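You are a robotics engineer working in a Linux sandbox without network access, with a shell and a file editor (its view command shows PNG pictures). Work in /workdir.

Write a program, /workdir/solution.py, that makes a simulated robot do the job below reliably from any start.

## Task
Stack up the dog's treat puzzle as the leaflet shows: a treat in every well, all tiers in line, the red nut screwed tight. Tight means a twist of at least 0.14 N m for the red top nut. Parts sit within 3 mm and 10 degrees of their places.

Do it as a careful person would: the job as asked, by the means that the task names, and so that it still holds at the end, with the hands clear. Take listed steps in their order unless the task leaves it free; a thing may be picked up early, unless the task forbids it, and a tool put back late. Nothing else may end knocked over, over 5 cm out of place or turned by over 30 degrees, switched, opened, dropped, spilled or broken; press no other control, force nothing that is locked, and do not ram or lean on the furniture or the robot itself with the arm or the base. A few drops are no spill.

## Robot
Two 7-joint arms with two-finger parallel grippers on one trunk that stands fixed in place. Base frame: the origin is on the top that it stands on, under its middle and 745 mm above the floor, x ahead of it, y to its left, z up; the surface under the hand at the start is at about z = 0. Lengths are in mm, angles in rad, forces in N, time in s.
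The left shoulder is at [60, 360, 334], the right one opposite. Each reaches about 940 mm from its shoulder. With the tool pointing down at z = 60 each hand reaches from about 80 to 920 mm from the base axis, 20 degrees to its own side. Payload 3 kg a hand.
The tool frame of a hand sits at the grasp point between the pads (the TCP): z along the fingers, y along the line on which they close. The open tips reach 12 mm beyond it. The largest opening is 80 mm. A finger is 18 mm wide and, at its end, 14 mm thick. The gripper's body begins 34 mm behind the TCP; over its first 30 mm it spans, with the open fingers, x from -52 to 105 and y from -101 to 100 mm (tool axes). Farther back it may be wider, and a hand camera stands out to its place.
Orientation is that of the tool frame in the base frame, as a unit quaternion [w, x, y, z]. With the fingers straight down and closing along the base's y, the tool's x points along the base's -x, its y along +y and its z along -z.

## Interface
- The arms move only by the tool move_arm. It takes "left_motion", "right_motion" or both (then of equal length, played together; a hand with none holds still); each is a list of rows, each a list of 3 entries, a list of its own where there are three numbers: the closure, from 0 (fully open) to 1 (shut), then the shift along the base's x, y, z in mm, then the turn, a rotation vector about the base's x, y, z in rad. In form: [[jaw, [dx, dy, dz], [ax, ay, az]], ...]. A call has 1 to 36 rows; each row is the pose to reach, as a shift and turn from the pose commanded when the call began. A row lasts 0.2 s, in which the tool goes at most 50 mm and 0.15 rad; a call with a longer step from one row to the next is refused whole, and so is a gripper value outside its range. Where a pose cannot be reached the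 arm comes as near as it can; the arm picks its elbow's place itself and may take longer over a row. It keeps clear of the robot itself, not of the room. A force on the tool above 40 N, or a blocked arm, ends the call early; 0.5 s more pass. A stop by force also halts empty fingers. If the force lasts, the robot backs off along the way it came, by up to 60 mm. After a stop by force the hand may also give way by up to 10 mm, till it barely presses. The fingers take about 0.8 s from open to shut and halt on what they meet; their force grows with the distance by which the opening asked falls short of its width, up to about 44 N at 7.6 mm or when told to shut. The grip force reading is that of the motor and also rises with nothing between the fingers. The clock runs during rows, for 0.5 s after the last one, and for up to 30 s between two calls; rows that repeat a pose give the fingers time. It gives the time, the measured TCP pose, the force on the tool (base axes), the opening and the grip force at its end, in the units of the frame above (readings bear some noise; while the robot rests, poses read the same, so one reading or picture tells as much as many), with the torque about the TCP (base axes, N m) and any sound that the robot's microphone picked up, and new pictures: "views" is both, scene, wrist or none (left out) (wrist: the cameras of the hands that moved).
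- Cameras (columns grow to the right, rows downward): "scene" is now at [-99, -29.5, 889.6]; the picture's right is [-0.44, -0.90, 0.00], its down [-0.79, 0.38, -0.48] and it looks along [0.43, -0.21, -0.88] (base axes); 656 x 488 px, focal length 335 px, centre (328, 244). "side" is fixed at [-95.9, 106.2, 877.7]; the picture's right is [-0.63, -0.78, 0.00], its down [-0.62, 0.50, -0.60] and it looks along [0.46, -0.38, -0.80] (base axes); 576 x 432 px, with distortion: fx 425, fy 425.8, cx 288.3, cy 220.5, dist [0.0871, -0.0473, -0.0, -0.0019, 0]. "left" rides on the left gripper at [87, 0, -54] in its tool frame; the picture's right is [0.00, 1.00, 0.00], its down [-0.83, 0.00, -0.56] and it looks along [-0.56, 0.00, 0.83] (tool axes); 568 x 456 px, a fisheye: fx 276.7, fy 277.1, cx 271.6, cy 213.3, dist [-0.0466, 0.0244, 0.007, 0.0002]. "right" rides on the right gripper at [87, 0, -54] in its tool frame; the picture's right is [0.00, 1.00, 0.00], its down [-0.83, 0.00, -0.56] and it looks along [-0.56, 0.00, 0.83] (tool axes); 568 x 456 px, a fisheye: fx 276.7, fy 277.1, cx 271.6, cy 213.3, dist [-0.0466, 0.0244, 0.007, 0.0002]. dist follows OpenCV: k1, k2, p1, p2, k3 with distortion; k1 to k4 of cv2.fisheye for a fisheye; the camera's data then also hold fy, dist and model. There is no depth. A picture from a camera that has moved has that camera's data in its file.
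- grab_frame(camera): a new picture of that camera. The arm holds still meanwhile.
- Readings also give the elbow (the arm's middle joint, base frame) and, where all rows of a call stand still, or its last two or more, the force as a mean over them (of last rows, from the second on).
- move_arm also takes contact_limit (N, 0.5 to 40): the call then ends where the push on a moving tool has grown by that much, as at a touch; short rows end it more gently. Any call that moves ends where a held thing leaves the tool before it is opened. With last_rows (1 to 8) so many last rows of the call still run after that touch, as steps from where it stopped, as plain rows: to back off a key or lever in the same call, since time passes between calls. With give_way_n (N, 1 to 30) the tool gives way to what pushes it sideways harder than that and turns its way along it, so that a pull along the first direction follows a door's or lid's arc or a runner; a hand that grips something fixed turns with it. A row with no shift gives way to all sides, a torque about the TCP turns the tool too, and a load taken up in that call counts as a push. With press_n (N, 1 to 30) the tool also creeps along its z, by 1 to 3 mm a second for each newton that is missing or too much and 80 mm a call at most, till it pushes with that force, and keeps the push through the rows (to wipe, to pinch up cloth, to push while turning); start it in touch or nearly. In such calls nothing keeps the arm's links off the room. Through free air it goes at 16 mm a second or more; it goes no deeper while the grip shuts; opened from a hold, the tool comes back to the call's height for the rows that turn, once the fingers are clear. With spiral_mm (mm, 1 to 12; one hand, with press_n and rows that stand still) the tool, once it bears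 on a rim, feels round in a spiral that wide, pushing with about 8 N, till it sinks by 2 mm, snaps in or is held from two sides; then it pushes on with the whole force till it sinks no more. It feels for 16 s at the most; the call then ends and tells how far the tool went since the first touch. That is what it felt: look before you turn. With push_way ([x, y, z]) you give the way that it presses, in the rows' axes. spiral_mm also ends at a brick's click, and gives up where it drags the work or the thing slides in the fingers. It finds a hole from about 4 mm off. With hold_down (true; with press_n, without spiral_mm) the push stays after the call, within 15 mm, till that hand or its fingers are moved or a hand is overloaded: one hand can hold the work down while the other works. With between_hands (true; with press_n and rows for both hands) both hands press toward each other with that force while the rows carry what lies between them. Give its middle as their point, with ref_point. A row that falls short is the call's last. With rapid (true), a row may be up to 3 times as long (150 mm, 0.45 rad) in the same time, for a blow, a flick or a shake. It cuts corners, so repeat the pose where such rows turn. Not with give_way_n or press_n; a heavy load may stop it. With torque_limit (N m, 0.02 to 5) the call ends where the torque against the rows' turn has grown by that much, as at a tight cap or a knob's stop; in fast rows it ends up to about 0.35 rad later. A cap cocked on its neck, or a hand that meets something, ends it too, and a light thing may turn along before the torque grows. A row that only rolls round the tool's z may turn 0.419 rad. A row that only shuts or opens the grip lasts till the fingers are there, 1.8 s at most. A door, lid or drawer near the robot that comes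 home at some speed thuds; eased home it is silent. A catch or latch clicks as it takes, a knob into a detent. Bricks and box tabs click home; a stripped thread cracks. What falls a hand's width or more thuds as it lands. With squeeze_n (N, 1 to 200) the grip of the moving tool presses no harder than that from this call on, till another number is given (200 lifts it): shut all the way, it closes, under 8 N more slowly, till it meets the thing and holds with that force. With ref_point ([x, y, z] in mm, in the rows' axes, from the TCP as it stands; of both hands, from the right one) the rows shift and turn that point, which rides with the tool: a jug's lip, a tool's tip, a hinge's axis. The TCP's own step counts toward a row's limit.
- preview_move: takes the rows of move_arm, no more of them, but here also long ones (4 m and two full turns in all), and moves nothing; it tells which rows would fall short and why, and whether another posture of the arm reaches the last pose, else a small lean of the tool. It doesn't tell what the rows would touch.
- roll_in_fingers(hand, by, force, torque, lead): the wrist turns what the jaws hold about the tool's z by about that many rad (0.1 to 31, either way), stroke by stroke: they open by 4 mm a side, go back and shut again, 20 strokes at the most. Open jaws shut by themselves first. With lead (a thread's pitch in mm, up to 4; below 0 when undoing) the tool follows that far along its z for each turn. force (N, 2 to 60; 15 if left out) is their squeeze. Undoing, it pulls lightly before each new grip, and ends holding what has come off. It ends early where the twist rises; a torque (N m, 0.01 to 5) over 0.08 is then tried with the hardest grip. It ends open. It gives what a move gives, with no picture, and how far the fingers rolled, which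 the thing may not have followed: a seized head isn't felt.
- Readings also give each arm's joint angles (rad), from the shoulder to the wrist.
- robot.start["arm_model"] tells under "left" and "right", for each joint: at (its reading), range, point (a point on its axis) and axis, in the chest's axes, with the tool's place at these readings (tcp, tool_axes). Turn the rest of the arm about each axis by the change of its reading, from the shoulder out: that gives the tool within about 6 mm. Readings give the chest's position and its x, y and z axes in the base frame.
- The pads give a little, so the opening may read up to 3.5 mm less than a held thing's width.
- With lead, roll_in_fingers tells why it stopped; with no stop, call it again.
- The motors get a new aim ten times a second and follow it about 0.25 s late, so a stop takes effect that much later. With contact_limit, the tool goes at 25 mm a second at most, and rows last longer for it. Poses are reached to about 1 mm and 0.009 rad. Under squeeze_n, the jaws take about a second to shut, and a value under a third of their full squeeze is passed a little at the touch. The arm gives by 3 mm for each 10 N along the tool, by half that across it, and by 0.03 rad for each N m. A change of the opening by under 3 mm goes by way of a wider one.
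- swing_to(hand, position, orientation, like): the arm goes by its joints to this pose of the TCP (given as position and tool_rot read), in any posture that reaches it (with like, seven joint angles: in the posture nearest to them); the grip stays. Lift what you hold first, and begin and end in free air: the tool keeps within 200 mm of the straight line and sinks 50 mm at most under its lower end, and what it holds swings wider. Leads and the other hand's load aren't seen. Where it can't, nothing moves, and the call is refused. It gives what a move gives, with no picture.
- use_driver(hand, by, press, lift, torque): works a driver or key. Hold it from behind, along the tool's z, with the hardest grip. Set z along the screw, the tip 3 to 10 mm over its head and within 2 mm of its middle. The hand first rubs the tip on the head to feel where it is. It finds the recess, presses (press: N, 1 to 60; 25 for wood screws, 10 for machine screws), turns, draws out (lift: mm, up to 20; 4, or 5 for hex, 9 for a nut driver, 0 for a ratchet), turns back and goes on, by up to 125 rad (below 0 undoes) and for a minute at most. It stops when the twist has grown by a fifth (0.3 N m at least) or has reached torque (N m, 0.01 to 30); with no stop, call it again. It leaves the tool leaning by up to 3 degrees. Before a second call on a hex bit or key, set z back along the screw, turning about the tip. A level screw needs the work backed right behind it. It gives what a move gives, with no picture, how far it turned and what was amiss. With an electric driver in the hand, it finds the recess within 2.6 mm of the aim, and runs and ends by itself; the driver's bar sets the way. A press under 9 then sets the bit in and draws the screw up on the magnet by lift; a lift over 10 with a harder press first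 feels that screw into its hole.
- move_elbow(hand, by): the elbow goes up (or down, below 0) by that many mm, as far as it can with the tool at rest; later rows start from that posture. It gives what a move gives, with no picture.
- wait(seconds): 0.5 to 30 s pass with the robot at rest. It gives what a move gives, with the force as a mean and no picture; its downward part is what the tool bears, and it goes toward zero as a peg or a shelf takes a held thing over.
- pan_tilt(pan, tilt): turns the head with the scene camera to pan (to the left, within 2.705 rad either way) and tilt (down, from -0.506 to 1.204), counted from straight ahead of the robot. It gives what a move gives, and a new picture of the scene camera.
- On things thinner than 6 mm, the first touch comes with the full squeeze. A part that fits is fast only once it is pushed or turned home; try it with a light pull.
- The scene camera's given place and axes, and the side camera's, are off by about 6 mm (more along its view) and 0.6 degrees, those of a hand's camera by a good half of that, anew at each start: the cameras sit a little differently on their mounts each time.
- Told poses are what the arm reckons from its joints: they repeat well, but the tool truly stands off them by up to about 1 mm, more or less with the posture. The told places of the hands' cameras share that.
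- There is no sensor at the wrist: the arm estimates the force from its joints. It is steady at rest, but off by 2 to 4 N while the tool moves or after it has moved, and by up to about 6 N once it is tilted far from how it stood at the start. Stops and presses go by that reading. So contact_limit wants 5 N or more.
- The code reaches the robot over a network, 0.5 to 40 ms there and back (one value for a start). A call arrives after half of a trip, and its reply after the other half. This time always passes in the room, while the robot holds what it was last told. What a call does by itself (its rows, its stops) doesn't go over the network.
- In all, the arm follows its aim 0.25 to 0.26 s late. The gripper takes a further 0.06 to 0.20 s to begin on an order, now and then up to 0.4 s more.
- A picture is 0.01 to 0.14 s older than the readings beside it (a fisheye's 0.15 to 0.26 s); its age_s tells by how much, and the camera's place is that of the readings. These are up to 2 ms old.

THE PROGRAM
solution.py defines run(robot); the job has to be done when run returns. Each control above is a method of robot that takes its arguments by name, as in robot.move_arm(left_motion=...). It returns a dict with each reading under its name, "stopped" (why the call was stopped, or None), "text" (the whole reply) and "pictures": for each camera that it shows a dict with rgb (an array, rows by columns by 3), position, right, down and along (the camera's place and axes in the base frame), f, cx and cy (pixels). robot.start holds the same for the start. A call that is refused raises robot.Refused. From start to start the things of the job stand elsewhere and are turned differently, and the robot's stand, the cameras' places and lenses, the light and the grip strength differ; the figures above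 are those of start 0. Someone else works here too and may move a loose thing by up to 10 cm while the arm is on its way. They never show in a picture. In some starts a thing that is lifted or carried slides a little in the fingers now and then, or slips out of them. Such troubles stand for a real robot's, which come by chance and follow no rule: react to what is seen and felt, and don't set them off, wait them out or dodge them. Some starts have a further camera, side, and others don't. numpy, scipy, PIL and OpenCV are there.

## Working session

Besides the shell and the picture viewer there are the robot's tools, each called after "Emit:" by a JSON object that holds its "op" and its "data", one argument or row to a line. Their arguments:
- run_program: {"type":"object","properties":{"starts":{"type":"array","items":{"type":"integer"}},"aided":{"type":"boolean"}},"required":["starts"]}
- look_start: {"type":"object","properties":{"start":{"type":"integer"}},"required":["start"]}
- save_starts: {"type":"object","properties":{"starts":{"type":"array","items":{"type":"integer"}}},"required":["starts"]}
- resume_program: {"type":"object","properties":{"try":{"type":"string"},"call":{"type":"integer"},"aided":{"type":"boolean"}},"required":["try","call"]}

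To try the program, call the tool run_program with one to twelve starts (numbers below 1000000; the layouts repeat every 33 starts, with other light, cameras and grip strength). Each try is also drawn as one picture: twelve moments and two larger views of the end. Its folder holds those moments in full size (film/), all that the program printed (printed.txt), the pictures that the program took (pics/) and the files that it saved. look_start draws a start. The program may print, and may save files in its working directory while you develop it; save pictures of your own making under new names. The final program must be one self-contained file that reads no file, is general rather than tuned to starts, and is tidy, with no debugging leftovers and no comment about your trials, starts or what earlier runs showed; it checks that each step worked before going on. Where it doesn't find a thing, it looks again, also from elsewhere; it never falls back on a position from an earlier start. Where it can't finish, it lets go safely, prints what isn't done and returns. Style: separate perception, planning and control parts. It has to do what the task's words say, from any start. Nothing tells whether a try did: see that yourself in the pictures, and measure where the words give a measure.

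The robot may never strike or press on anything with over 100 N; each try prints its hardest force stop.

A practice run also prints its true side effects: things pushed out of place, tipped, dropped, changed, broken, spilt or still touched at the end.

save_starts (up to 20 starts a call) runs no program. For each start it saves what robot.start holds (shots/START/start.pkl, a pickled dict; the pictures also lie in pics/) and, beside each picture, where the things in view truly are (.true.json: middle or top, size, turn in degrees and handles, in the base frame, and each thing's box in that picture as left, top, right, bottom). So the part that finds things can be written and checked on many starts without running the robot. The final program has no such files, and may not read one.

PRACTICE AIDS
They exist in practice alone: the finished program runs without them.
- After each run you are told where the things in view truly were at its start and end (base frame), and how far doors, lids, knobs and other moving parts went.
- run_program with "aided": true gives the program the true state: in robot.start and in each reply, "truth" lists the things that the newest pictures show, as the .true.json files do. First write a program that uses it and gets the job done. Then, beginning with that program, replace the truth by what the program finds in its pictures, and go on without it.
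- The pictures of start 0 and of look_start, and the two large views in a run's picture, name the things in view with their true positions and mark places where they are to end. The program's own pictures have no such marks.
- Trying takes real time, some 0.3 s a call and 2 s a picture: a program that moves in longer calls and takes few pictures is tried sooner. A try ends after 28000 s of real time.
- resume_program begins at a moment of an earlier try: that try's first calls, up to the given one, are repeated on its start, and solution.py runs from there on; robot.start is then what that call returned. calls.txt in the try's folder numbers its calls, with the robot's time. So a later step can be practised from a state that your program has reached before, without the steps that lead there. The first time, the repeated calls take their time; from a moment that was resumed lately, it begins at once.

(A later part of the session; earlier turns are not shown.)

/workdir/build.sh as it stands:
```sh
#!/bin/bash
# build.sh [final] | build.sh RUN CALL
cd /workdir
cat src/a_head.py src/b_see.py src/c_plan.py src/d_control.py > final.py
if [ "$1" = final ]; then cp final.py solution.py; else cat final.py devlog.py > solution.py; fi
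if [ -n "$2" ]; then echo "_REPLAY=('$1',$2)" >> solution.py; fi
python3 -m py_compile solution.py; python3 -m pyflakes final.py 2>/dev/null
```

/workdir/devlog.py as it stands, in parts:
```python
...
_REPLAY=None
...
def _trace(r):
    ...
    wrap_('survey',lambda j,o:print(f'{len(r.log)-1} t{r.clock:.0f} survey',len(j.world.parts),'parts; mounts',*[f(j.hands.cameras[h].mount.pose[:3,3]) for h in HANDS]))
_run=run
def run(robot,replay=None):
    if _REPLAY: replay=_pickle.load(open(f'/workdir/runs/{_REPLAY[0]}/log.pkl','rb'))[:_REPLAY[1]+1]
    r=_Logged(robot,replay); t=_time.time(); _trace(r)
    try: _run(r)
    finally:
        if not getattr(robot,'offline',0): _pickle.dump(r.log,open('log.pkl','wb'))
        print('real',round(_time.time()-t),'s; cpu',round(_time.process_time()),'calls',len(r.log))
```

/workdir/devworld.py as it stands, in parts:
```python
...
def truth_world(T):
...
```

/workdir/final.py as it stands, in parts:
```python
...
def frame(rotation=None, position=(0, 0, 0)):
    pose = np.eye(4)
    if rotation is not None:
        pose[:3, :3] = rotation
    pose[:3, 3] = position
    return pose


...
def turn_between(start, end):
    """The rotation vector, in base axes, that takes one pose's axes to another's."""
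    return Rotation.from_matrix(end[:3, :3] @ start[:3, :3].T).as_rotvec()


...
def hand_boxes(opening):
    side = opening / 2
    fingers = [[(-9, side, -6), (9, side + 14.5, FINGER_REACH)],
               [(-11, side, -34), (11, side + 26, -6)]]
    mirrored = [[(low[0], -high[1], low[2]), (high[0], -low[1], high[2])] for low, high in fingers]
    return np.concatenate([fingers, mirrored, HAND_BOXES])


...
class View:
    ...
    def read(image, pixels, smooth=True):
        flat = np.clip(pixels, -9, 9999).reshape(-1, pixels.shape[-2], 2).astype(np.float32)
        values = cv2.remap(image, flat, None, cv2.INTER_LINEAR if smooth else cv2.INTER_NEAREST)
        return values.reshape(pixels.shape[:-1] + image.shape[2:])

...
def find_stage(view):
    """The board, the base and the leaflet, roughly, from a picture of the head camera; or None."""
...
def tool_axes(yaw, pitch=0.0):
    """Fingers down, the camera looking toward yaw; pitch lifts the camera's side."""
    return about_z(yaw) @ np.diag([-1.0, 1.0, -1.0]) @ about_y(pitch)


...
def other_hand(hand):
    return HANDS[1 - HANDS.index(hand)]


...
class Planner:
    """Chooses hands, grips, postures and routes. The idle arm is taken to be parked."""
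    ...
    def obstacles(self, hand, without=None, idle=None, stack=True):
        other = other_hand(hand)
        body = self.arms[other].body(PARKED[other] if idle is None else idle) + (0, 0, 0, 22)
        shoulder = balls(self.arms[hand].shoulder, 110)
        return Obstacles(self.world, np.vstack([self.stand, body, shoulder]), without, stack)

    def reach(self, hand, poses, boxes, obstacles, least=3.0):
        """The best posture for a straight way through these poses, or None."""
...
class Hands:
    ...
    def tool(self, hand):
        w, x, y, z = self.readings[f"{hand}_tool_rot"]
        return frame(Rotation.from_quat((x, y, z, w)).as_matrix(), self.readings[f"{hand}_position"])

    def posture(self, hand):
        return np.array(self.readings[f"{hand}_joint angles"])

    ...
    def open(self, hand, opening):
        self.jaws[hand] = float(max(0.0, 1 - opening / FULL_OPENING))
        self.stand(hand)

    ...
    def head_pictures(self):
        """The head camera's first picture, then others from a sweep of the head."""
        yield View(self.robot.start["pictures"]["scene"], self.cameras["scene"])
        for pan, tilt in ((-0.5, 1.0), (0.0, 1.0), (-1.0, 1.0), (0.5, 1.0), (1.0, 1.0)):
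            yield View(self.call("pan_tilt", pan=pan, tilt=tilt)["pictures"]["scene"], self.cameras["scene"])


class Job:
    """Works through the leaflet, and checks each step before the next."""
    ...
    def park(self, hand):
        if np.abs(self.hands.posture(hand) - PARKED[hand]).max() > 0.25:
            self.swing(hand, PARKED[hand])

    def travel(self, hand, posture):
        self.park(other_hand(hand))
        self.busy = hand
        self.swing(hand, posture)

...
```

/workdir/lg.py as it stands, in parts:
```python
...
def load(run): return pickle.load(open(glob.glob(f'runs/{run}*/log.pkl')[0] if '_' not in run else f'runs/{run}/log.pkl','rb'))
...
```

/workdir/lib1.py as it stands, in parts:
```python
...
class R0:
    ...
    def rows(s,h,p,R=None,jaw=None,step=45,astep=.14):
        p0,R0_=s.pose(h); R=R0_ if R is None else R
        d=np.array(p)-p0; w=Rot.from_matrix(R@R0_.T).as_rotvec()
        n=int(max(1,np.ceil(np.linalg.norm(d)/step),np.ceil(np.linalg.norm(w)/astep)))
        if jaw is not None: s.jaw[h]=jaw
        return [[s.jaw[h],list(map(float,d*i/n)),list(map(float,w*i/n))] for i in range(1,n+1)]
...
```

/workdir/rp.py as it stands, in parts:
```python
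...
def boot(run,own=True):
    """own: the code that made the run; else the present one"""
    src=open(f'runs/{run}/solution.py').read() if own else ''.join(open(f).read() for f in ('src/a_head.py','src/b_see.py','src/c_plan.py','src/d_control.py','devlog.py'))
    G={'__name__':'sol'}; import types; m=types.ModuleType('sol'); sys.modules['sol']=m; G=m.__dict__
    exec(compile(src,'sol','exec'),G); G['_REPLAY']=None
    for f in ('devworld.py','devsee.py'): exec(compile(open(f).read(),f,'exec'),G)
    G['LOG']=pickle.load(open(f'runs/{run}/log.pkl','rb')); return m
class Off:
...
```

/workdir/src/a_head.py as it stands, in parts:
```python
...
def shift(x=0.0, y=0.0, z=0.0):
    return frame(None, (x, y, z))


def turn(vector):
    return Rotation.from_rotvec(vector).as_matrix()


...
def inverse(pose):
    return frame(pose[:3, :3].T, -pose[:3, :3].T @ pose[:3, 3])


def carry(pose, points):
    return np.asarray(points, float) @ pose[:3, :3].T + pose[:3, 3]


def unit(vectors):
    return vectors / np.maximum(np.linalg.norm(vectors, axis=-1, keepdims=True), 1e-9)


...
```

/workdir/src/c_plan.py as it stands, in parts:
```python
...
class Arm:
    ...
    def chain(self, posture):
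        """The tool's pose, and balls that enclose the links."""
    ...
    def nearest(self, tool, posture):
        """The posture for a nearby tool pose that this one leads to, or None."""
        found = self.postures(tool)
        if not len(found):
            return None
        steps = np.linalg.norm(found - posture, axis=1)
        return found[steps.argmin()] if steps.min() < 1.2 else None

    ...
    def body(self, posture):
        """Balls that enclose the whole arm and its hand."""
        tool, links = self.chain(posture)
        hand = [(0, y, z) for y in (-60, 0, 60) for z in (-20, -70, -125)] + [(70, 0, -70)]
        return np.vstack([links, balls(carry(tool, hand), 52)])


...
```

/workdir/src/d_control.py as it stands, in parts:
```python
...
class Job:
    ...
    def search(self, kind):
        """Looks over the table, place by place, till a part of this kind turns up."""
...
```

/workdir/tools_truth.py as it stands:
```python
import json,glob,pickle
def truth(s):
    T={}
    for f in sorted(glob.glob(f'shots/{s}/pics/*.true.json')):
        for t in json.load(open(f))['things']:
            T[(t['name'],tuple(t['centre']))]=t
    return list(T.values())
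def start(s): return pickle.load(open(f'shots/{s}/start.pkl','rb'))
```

View /workdir/v/a.png

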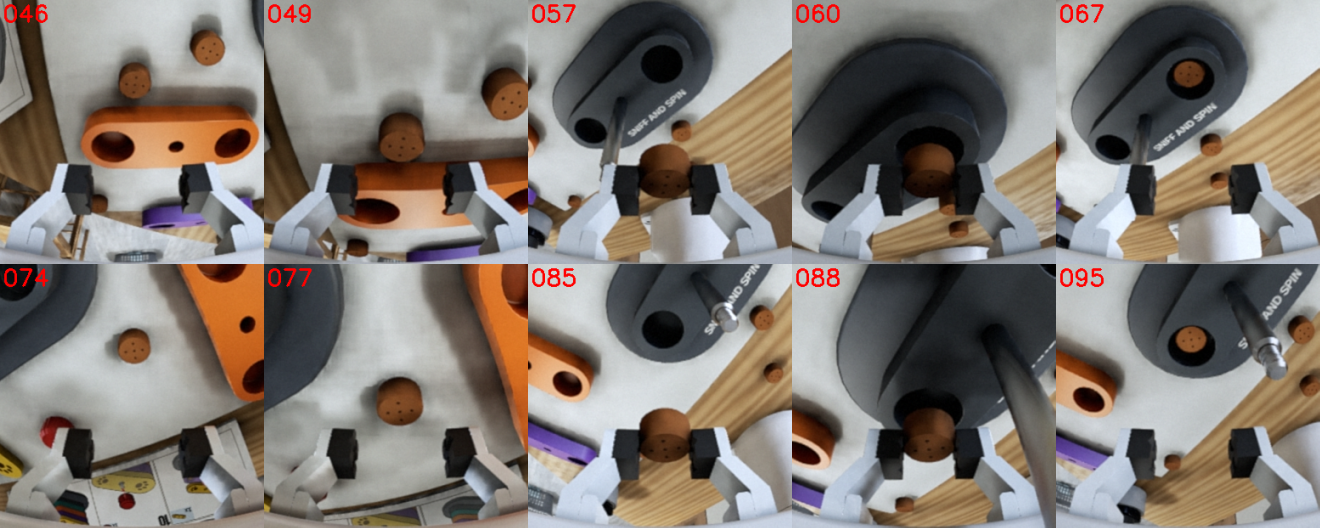

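```bash
cd /workdir && python3 - <<'E'
s=open('devlog.py').read()
s=s.replace("""_run=run
""","""def _slim(log):
    return [(n,k,{**o,'text':o.get('text') if n!='wait' else '','pictures':{c:{**p,'rgb':None} for c,p in (o.get('pictures') or {}).items()}} if isinstance(o,dict) else o) for n,k,o in log]
def _load(run):
    import glob,json
    L=_pickle.load(open(f'/workdir/runs/{run}/log.pkl','rb')); F={}
    dirs=[run]+L[0][1].get('before',[])
    for d in dirs:
        for f in sorted(glob.glob(f'/workdir/runs/{d}/pics/*.json')):
            if 'true' in f: continue
            j=json.load(open(f)); F.setdefault((f.split('_')[-1][:-5],tuple(j['position']),tuple(j['along']),j.get('age_s')),f[:-4]+'png')
    for n,k,o in L:
        if isinstance(o,dict):
            for c,p in o['pictures'].items():
                f=F.get((c,tuple(p['position']),tuple(p['along']),p.get('age_s'))) or f'/workdir/runs/{dirs[-1]}/pics/000_{c}.png'
                p['rgb']=cv2.imread(f)[...,::-1].copy(); p['file']=f
    return L
_run=run
""")
s=s.replace("replay=_pickle.load(open(f'/workdir/runs/{_REPLAY[0]}/log.pkl','rb'))[:_REPLAY[1]+1]","replay=_load(_REPLAY[0])[:_REPLAY[1]+1]")
s=s.replace("t=_time.time(); _trace(r)","t=_time.time(); _trace(r)\n    if _REPLAY: r.log[0][1]['before']=[_REPLAY[0]]+replay[0][1].get('before',[])")
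s=s.replace("_pickle.dump(r.log,","_pickle.dump(_slim(r.log),")
open('devlog.py','w').write(s)
s=open('rp.py').read()
s=s.replace("G['LOG']=pickle.load(open(f'runs/{run}/log.pkl','rb'))","G['LOG']=m._load(run)")
open('rp.py','w').write(s)
E
cat > exp_self.py <<'E'

def run(robot):
    import pickle
    j=Job(robot); H=j.hands
    j.world=find_stage(next(H.head_pictures())); j.planner=P=Planner(robot.start,j.world)
    out=[]
    j.park('right'); j.park('left')
    for hand,home,targets in (('left',(330,-200),[(60,-360),(0,0)]),('right',(330,-150),[(0,0),(60,-360)])):
        for yaw0 in np.radians((0,-90,180,90)):
            T=frame(tool_axes(yaw0),(*home,230)); r=P.reach(hand,[T],hand_boxes(80),P.obstacles(hand))
            if r is None: continue
            j.travel(hand,r.posture); H.open(hand,40); A=H.tool(hand)
            for c in targets:
                for az in np.radians((10,45,80) if c[1] else (-75,-40,0,35)):
                    for z in (20,110):
                        for dy in np.radians((-30,0,30)):
                            d=np.array([np.cos(az),np.sin(az),0]); rows=[]; poses=[]
                            for dist in np.linspace(275,65,36):
                                G=frame(tool_axes(yaw0+dy),np.array([*c,z])+d*dist); poses.append(G)
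                                rows.append([.5,(G-A)[:3,3].tolist(),turn_between(A,G).tolist()])
                            o=robot.preview_move(**{hand+'_motion':rows})
                            out.append((hand,H.posture(hand),H.posture(other_hand(hand)),poses,o['text']))
    pickle.dump(out,open('prev.pkl','wb'))
    for k in (0,1,7,20,50): print(out[k][4][:500])
E
./build.sh; cat final.py exp_self.py > solution.py
```

```text
(no output)
```

Emit:
{"op": "run_program", "data": {
  "starts": [4],
  "aided": true
}}

```text
start 4: the program ran to its end; ended at 48 s after 355 calls; force stops 0; side effects: none; picture: runs/016_start4/film.png
truly, at the start (base frame, mm): teal puzzle tier middle [654.0, -460.0, 16.0], turned 27.0 degrees; orange puzzle tier middle [325.0, 11.0, 21.0], turned -37.0 degrees; purple puzzle tier middle [204.0, -55.0, 21.0], turned -141.0 degrees; yellow puzzle cover middle [552.0, -304.0, 17.0], turned -135.0 degrees; round dog treat middle [263.0, -354.0, 8.0], turned 90.0 degrees; round dog treat middle [166.0, -274.0, 8.0], turned 178.0 degrees; round dog treat middle [206.0, 80.0, 8.0], turned -4.0 degrees; round dog treat middle [378.0, -462.0, 8.0], turned -117.0 degrees; round dog treat middle [419.0, -186.0, 18.0], turned 114.0 degrees; round dog treat middle [537.0, -510.0, 18.0], turned -16.0 degrees; round dog treat middle [71.0, -170.0, 8.0], turned -38.0 degrees; round dog treat middle [500.0, -182.0, 18.0], turned -111.0 degrees; red top nut middle [386.0, -109.0, 21.0], turned 0.0 degrees; puzzle leaflet middle [629.0, -64.0, 133.0], turned -45.0 degrees; puzzle base middle [357.0, -265.0, 74.0], turned -45.0 degrees; white toy board middle [400.0, -223.0, 5.0], turned -45.0 degrees
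truly, at the end (base frame, mm): teal puzzle tier middle [654.0, -460.0, 16.0], turned 27.0 degrees; orange puzzle tier middle [325.0, 11.0, 21.0], turned -37.0 degrees; purple puzzle tier middle [204.0, -55.0, 21.0], turned -141.0 degrees; yellow puzzle cover middle [552.0, -304.0, 17.0], turned -135.0 degrees; round dog treat middle [263.0, -354.0, 8.0], turned 90.0 degrees; round dog treat middle [166.0, -274.0, 8.0], turned 178.0 degrees; round dog treat middle [206.0, 80.0, 8.0], turned -4.0 degrees; round dog treat middle [378.0, -462.0, 8.0], turned -117.0 degrees; round dog treat middle [419.0, -186.0, 18.0], turned 114.0 degrees; round dog treat middle [537.0, -510.0, 18.0], turned -16.0 degrees; round dog treat middle [71.0, -170.0, 8.0], turned -38.0 degrees; round dog treat middle [500.0, -182.0, 18.0], turned -111.0 degrees; red top nut middle [386.0, -109.0, 21.0], turned 0.0 degrees; puzzle base middle [357.0, -265.0, 74.0], turned -45.0 degrees; white toy board middle [400.0, -223.0, 5.0], turned -45.0 degrees; puzzle leaflet middle [629.0, -64.0, 133.0], turned -45.0 degrees
left hand would fall short: row 18, 19, 20, 21, 22, 23, 24, 25, 26, 27, 28, 29, 30, 31, 32, 33, 34, 35, 36 (row 18: the arm would meet the robot's body; short by 4.0 mm and 0.0 rad; no clear posture reaches the last pose from here)
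left hand would fall short: row 12, 13, 14, 15, 16, 17, 18, 19, 20, 21, 22, 23, 24, 25, 26, 27, 28, 29, 30, 31, 32, 33, 34, 35, 36 (row 12: the arm would meet the robot's body; short by 4.0 mm and 0.0 rad; no clear posture reaches the last pose from here)
left hand would fall short: row 20, 21, 22, 23, 24, 25, 26, 27, 28, 29, 30, 31, 32, 33, 34, 35, 36 (row 20: the arm would meet the robot's body; short by 7.0 mm and 0.0 rad; no clear posture reaches the last pose from here)
left hand would fall short: row 1, 2, 3, 4, 5, 6, 7, 8, 9, 10, 11, 12, 13, 14, 15, 16, 17, 18, 19, 20, 21, 22, 23, 24, 25, 26, 27, 28, 29, 30, 31, 32, 33, 34, 35, 36 (row 1: the arm would meet the other arm; short by 176.0 mm and 0.279 rad; no clear posture reaches the last pose from here)
left hand would fall short: row 14, 15, 16, 17, 18, 19, 20, 21, 22, 23, 24, 25, 26, 27, 28, 29, 30, 31, 32, 33, 34, 35, 36 (row 14: the arm would meet the robot's body; short by 7.0 mm and 0.0 rad; no clear posture reaches the last pose from here)
```

```bash
cd /workdir && cat > a_self.py <<'E'
import sys,time,numpy as np,pickle,re,collections
for f in ('src/a_head.py','src/c_plan.py','devworld.py'): exec(compile(open(f).read(),f,'exec'))
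from tools_truth import truth,start
np.set_printoptions(precision=1,suppress=True,linewidth=200)
D=pickle.load(open('runs/016_start4/prev.pkl','rb')); P=Planner(start(4),truth_world(truth(4)))
R=[]
for hand,q,qo,poses,text in D:
    m=re.search(r'\(row (\d+): ([^;]*); short by ([\d.]+) mm',text)
    if not m: R.append((hand,q,qo,poses[-1],'free',36)); continue
    k=int(m[1])-1; d=unit(poses[0][:3,3]-poses[-1][:3,3]); T=shift(*d*float(m[3]))@poses[k]
    R.append((hand,q,qo,T,m[2],k))
if __name__=='__main__':
  print(collections.Counter((r[0],r[4],r[5]>0) for r in R))
  for hand,q,qo,T,why,k in R:
    if k==0 or 'body' not in why: continue
    c=min([(60,-360),(0,0)],key=lambda c:np.linalg.norm(T[:2,3]-c)); L=carry(inverse(T),(*c,0)); 
    if hand=='left': print(hand[0],c[1],int(T[2,3]),f'az{np.degrees(np.arctan2(*(T[:2,3]-c)[::-1])):.0f} r{np.hypot(*L[:2]):.0f} a{np.degrees(np.arctan2(L[1],L[0])):.0f}',end=' | ')
E
python3 a_self.py
```

```text
Counter({('left', "the arm would meet the robot's body", True): 96, ('right', "the arm would meet the robot's body", True): 62, ('right', 'joint 4 at its end (1 is at the shoulder)', True): 25, ('left', 'the arm would meet the other arm', True): 24, ('left', 'the arm would meet the other arm', False): 24, ('left', 'free', True): 19, ('right', 'joint 4 at its end (1 is at the shoulder)', False): 19, ('right', "the arm would meet the robot's body", False): 19, ('right', 'joint 2, 4 at its end (1 is at the shoulder)', False): 15, ('right', 'the arm would meet the other arm', False): 12, ('right', 'free', True): 7, ('right', 'joint 4, 7 at its end (1 is at the shoulder)', True): 5, ('left', "the arm would meet the robot's body", False): 4, ('right', 'joint 3, 7 at its end (1 is at the shoulder)', False): 2, ('left', 'joint 4, 7 at its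 end (1 is at the shoulder)', False): 1, ('right', 'joint 7 at its end (1 is at the shoulder)', False): 1, ('right', 'joint 2, 7 at its end (1 is at the shoulder)', False): 1})
l -360 20 az10 r177 a-40 | l -360 20 az10 r213 a-10 | l -360 20 az10 r204 a20 | l -360 20 az45 r205 a-75 | l -360 20 az45 r168 a-45 | l -360 20 az45 r212 a-15 | l -360 110 az45 r201 a-75 | l 0 20 az-59 r185 a59 | l 0 110 az-61 r192 a31 | l 0 110 az-59 r187 a59 | l -360 110 az80 r176 a-50 | l 0 20 az-40 r143 a10 | l 0 20 az-40 r84 a40 | l 0 20 az-40 r153 a70 | l 0 110 az-40 r118 a10 | l 0 110 az-40 r142 a70 | l 0 20 az0 r91 a-30 | l 0 20 az0 r143 a0 | l 0 20 az0 r95 a30 | l 0 110 az0 r112 a0 | l 0 20 az35 r118 a-65 | l 0 20 az35 r79 a-35 | l 0 20 az35 r143 a-5 | l 0 110 az35 r118 a-5 | l -360 20 az10 r178 a-130 | l -360 20 az10 r204 a-100 | l -360 20 az10 r199 a-70 | l -360 110 az10 r202 a-100 | l -360 20 az45 r159 a-165 | l -360 20 az45 r169 a-135 | l -360 20 az45 r204 a-105 | l -360 110 az45 r201 a-105 | l -360 20 az80 r158 a160 | l -360 20 az80 r157 a-170 | l -360 20 az80 r163 a-140 | l -360 110 az80 r153 a-140 | l 0 20 az-40 r135 a-80 | l 0 20 az-40 r91 a-50 | l 0 20 az-40 r127 a-20 | l 0 110 az-40 r113 a-80 | l 0 20 az0 r103 a-120 | l 0 20 az0 r136 a-90 | l 0 20 az0 r106 a-60 | l 0 110 az0 r108 a-90 | l 0 20 az35 r87 a-155 | l 0 20 az35 r94 a-125 | l 0 20 az35 r136 a-95 | l 0 110 az35 r71 a-125 | l 0 110 az35 r137 a-95 | l -360 20 az10 r168 a140 | l -360 20 az45 r204 a105 | l -360 20 az45 r178 a135 | l -360 20 az45 r159 a165 | l -360 110 az45 r201 a105 | l 0 20 az-60 r188 a-150 | l 0 20 az-59 r185 a-121 | l -360 20 az80 r183 a130 | l 0 110 az-61 r192 a-149 | l 0 110 az-59 r187 a-121 | l -360 110 az80 r176 a130 | l 0 20 az-40 r87 a-170 | l 0 20 az-40 r84 a-140 | l 0 20 az-40 r127 a-110 | l 0 110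 az-40 r81 a-110 | l 0 20 az0 r85 a150 | l 0 20 az0 r86 a180 | l 0 20 az0 r85 a-150 | l 0 20 az35 r122 a115 | l 0 20 az35 r81 a145 | l 0 20 az35 r86 a175 | l -360 20 az10 r184 a50 | l -360 20 az10 r204 a80 | l -360 20 az10 r200 a110 | l -360 110 az10 r202 a80 | l -360 20 az45 r212 a15 | l -360 20 az45 r178 a45 | l -360 20 az45 r206 a75 | l -360 110 az45 r202 a75 | l 0 20 az-59 r185 a119 | l 0 20 az-57 r179 a147 | l -360 20 az80 r177 a40 | l -360 110 az80 r153 a40 | l 0 20 az-40 r135 a100 | l 0 20 az-40 r91 a130 | l 0 20 az-40 r88 a160 | l 0 110 az-40 r111 a100 | l 0 110 az-40 r79 a130 | l 0 20 az0 r111 a60 | l 0 20 az0 r135 a90 | l 0 20 az0 r111 a120 | l 0 110 az0 r73 a60 | l 0 110 az0 r109 a90 | l 0 110 az0 r76 a120 | l 0 20 az35 r109 a25 | l 0 20 az35 r95 a55 | l 0 20 az35 r135 a85 | 
```

```bash
cd /workdir && cat > a_self2.py <<'E'
from a_self import *
def boxd(T,boxes,pts):
    L=carry(inverse(T),pts); return np.array([np.linalg.norm(np.maximum(np.maximum(b[0]-L,L-b[1]),0),axis=1) for b in boxes])
bx=hand_boxes(40)
for hand,q,qo,T,why,k in R:
    if k==0: continue
    arm=P.arms[hand]; A=arm.chain(q)[0]; qq=q
    for s in np.linspace(0,1,12)[1:]:
        if qq is not None: qq=arm.nearest(frame(turn(turn_between(A,T)*s)@A[:3,:3],A[:3,3]*(1-s)+T[:3,3]*s),qq)
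    if qq is None: continue
    links=arm.chain(qq)[1]; ob=P.arms[other_hand(hand)].body(qo)
    if 'other arm' in why:
        d=boxd(T,bx,ob[:,:3])-ob[:,3]; i,j=np.unravel_index(d.argmin(),d.shape); e=cdist(links[:,:3],ob[:,:3])-links[:,3:]-ob[:,3]; a,b=np.unravel_index(e.argmin(),e.shape)
        ax=np.array([(60,-360,z) for z in range(140,335,10)]); f=boxd(T,bx,ax); g=cdist(links[:,:3],ax)-links[:,3:]
        print(hand[0],T[:3,3],f'box{i}-{j} {d.min():.0f} link{a}-{b} {e.min():.0f}  axis box{np.unravel_index(f.argmin(),f.shape)[0]} {f.min():.0f} link {g.min():.0f}')
    elif 'body' in why and np.linalg.norm(T[:2,3]-(60,-360))<230:
        ax=np.array([(60,-360,z) for z in range(0,141,10)]); f=boxd(T,bx,ax); print(f'{hand[0]}{int(T[2,3])}:{f.min():.0f}',end=' ')
E
python3 a_self2.py
```

```text
l20:102 l20:106 l20:101 l [ 254.  -325.8  110. ] box8-0 35 link9-0 -2  axis box6 119 link 113
l [ 253. -326.  110.] box8-0 48 link9-0 3  axis box6 89 link 117
l [ 293.4 -318.8  110. ] box8-0 74 link9-0 21  axis box6 134 link 139
l20:100 l20:93 l20:106 l110:96 l [ 194.4 -225.6  110. ] box9-0 22 link10-0 21  axis box9 112 link 135
l [ 194.4 -225.6  110. ] box8-0 37 link10-0 21  axis box6 84 link 135
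l20:101 l110:93 l110:98 l110:95 l20:94 l20:100 l20:96 l [ 253. -326.  110.] box9-0 21 link9-0 -4  axis box9 110 link 111
l110:98 l [ 254.  -325.8  110. ] box9-0 15 link9-0 -13  axis box4 94 link 102
l20:104 l20:94 l20:99 l [ 194.4 -225.6  110. ] box8-0 45 link10-0 21  axis box5 135 link 135
l [ 194.4 -225.6  110. ] box8-0 32 link10-0 21  axis box9 112 link 135
l110:96 l20:103 l20:103 l20:97 l [  85.7 -214.2  110. ] box8-0 21 link10-0 9  axis box5 93 link 93
l [  85.7 -214.2  110. ] box8-0 33 link10-0 9  axis box5 94 link 93
l110:93 l20:101 l [ 218.6 -332.    20. ] box8-0 95 link10-0 17  axis box5 113 link 95
l [ 219.5 -331.9   20. ] box8-0 91 link9-0 17  axis box8 109 link 75
l [ 254.  -325.8  110. ] box8-0 35 link9-0 -1  axis box9 126 link 114
l [ 254.  -325.8  110. ] box8-0 49 link9-0 4  axis box5 143 link 119
l [ 254.  -325.8  110. ] box8-0 39 link9-0 -11  axis box5 142 link 104
l20:99 l20:101 l20:104 l110:96 l [ 194.4 -225.6  110. ] box9-0 22 link10-0 21  axis box9 112 link 135
l [ 193.6 -226.4  110. ] box8-0 36 link10-0 20  axis box5 134 link 134
l20:98 l20:101 l20:98 l110:92 l110:98 l110:95 l20:99 l20:100 l20:97 l [ 248.1 -326.8  110. ] box9-0 19 link10-0 19  axis box9 105 link 136
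l110:98 l [ 254.  -325.8  110. ] box9-0 15 link9-0 19  axis box4 94 link 134
l20:106 l20:101 l20:101 l [ 194.4 -225.6  110. ] box8-0 45 link10-0 21  axis box6 84 link 135
l [ 195.1 -224.9  110. ] box8-0 33 link10-0 22  axis box9 113 link 136
l110:97 l20:102 l20:106 l20:102 l [  89.7 -191.6  110. ] box8-0 39 link10-0 30  axis box6 69 link 116
l [  90.9 -184.7  110. ] box8-0 59 link10-0 37  axis box6 71 link 123
l110:85 
```

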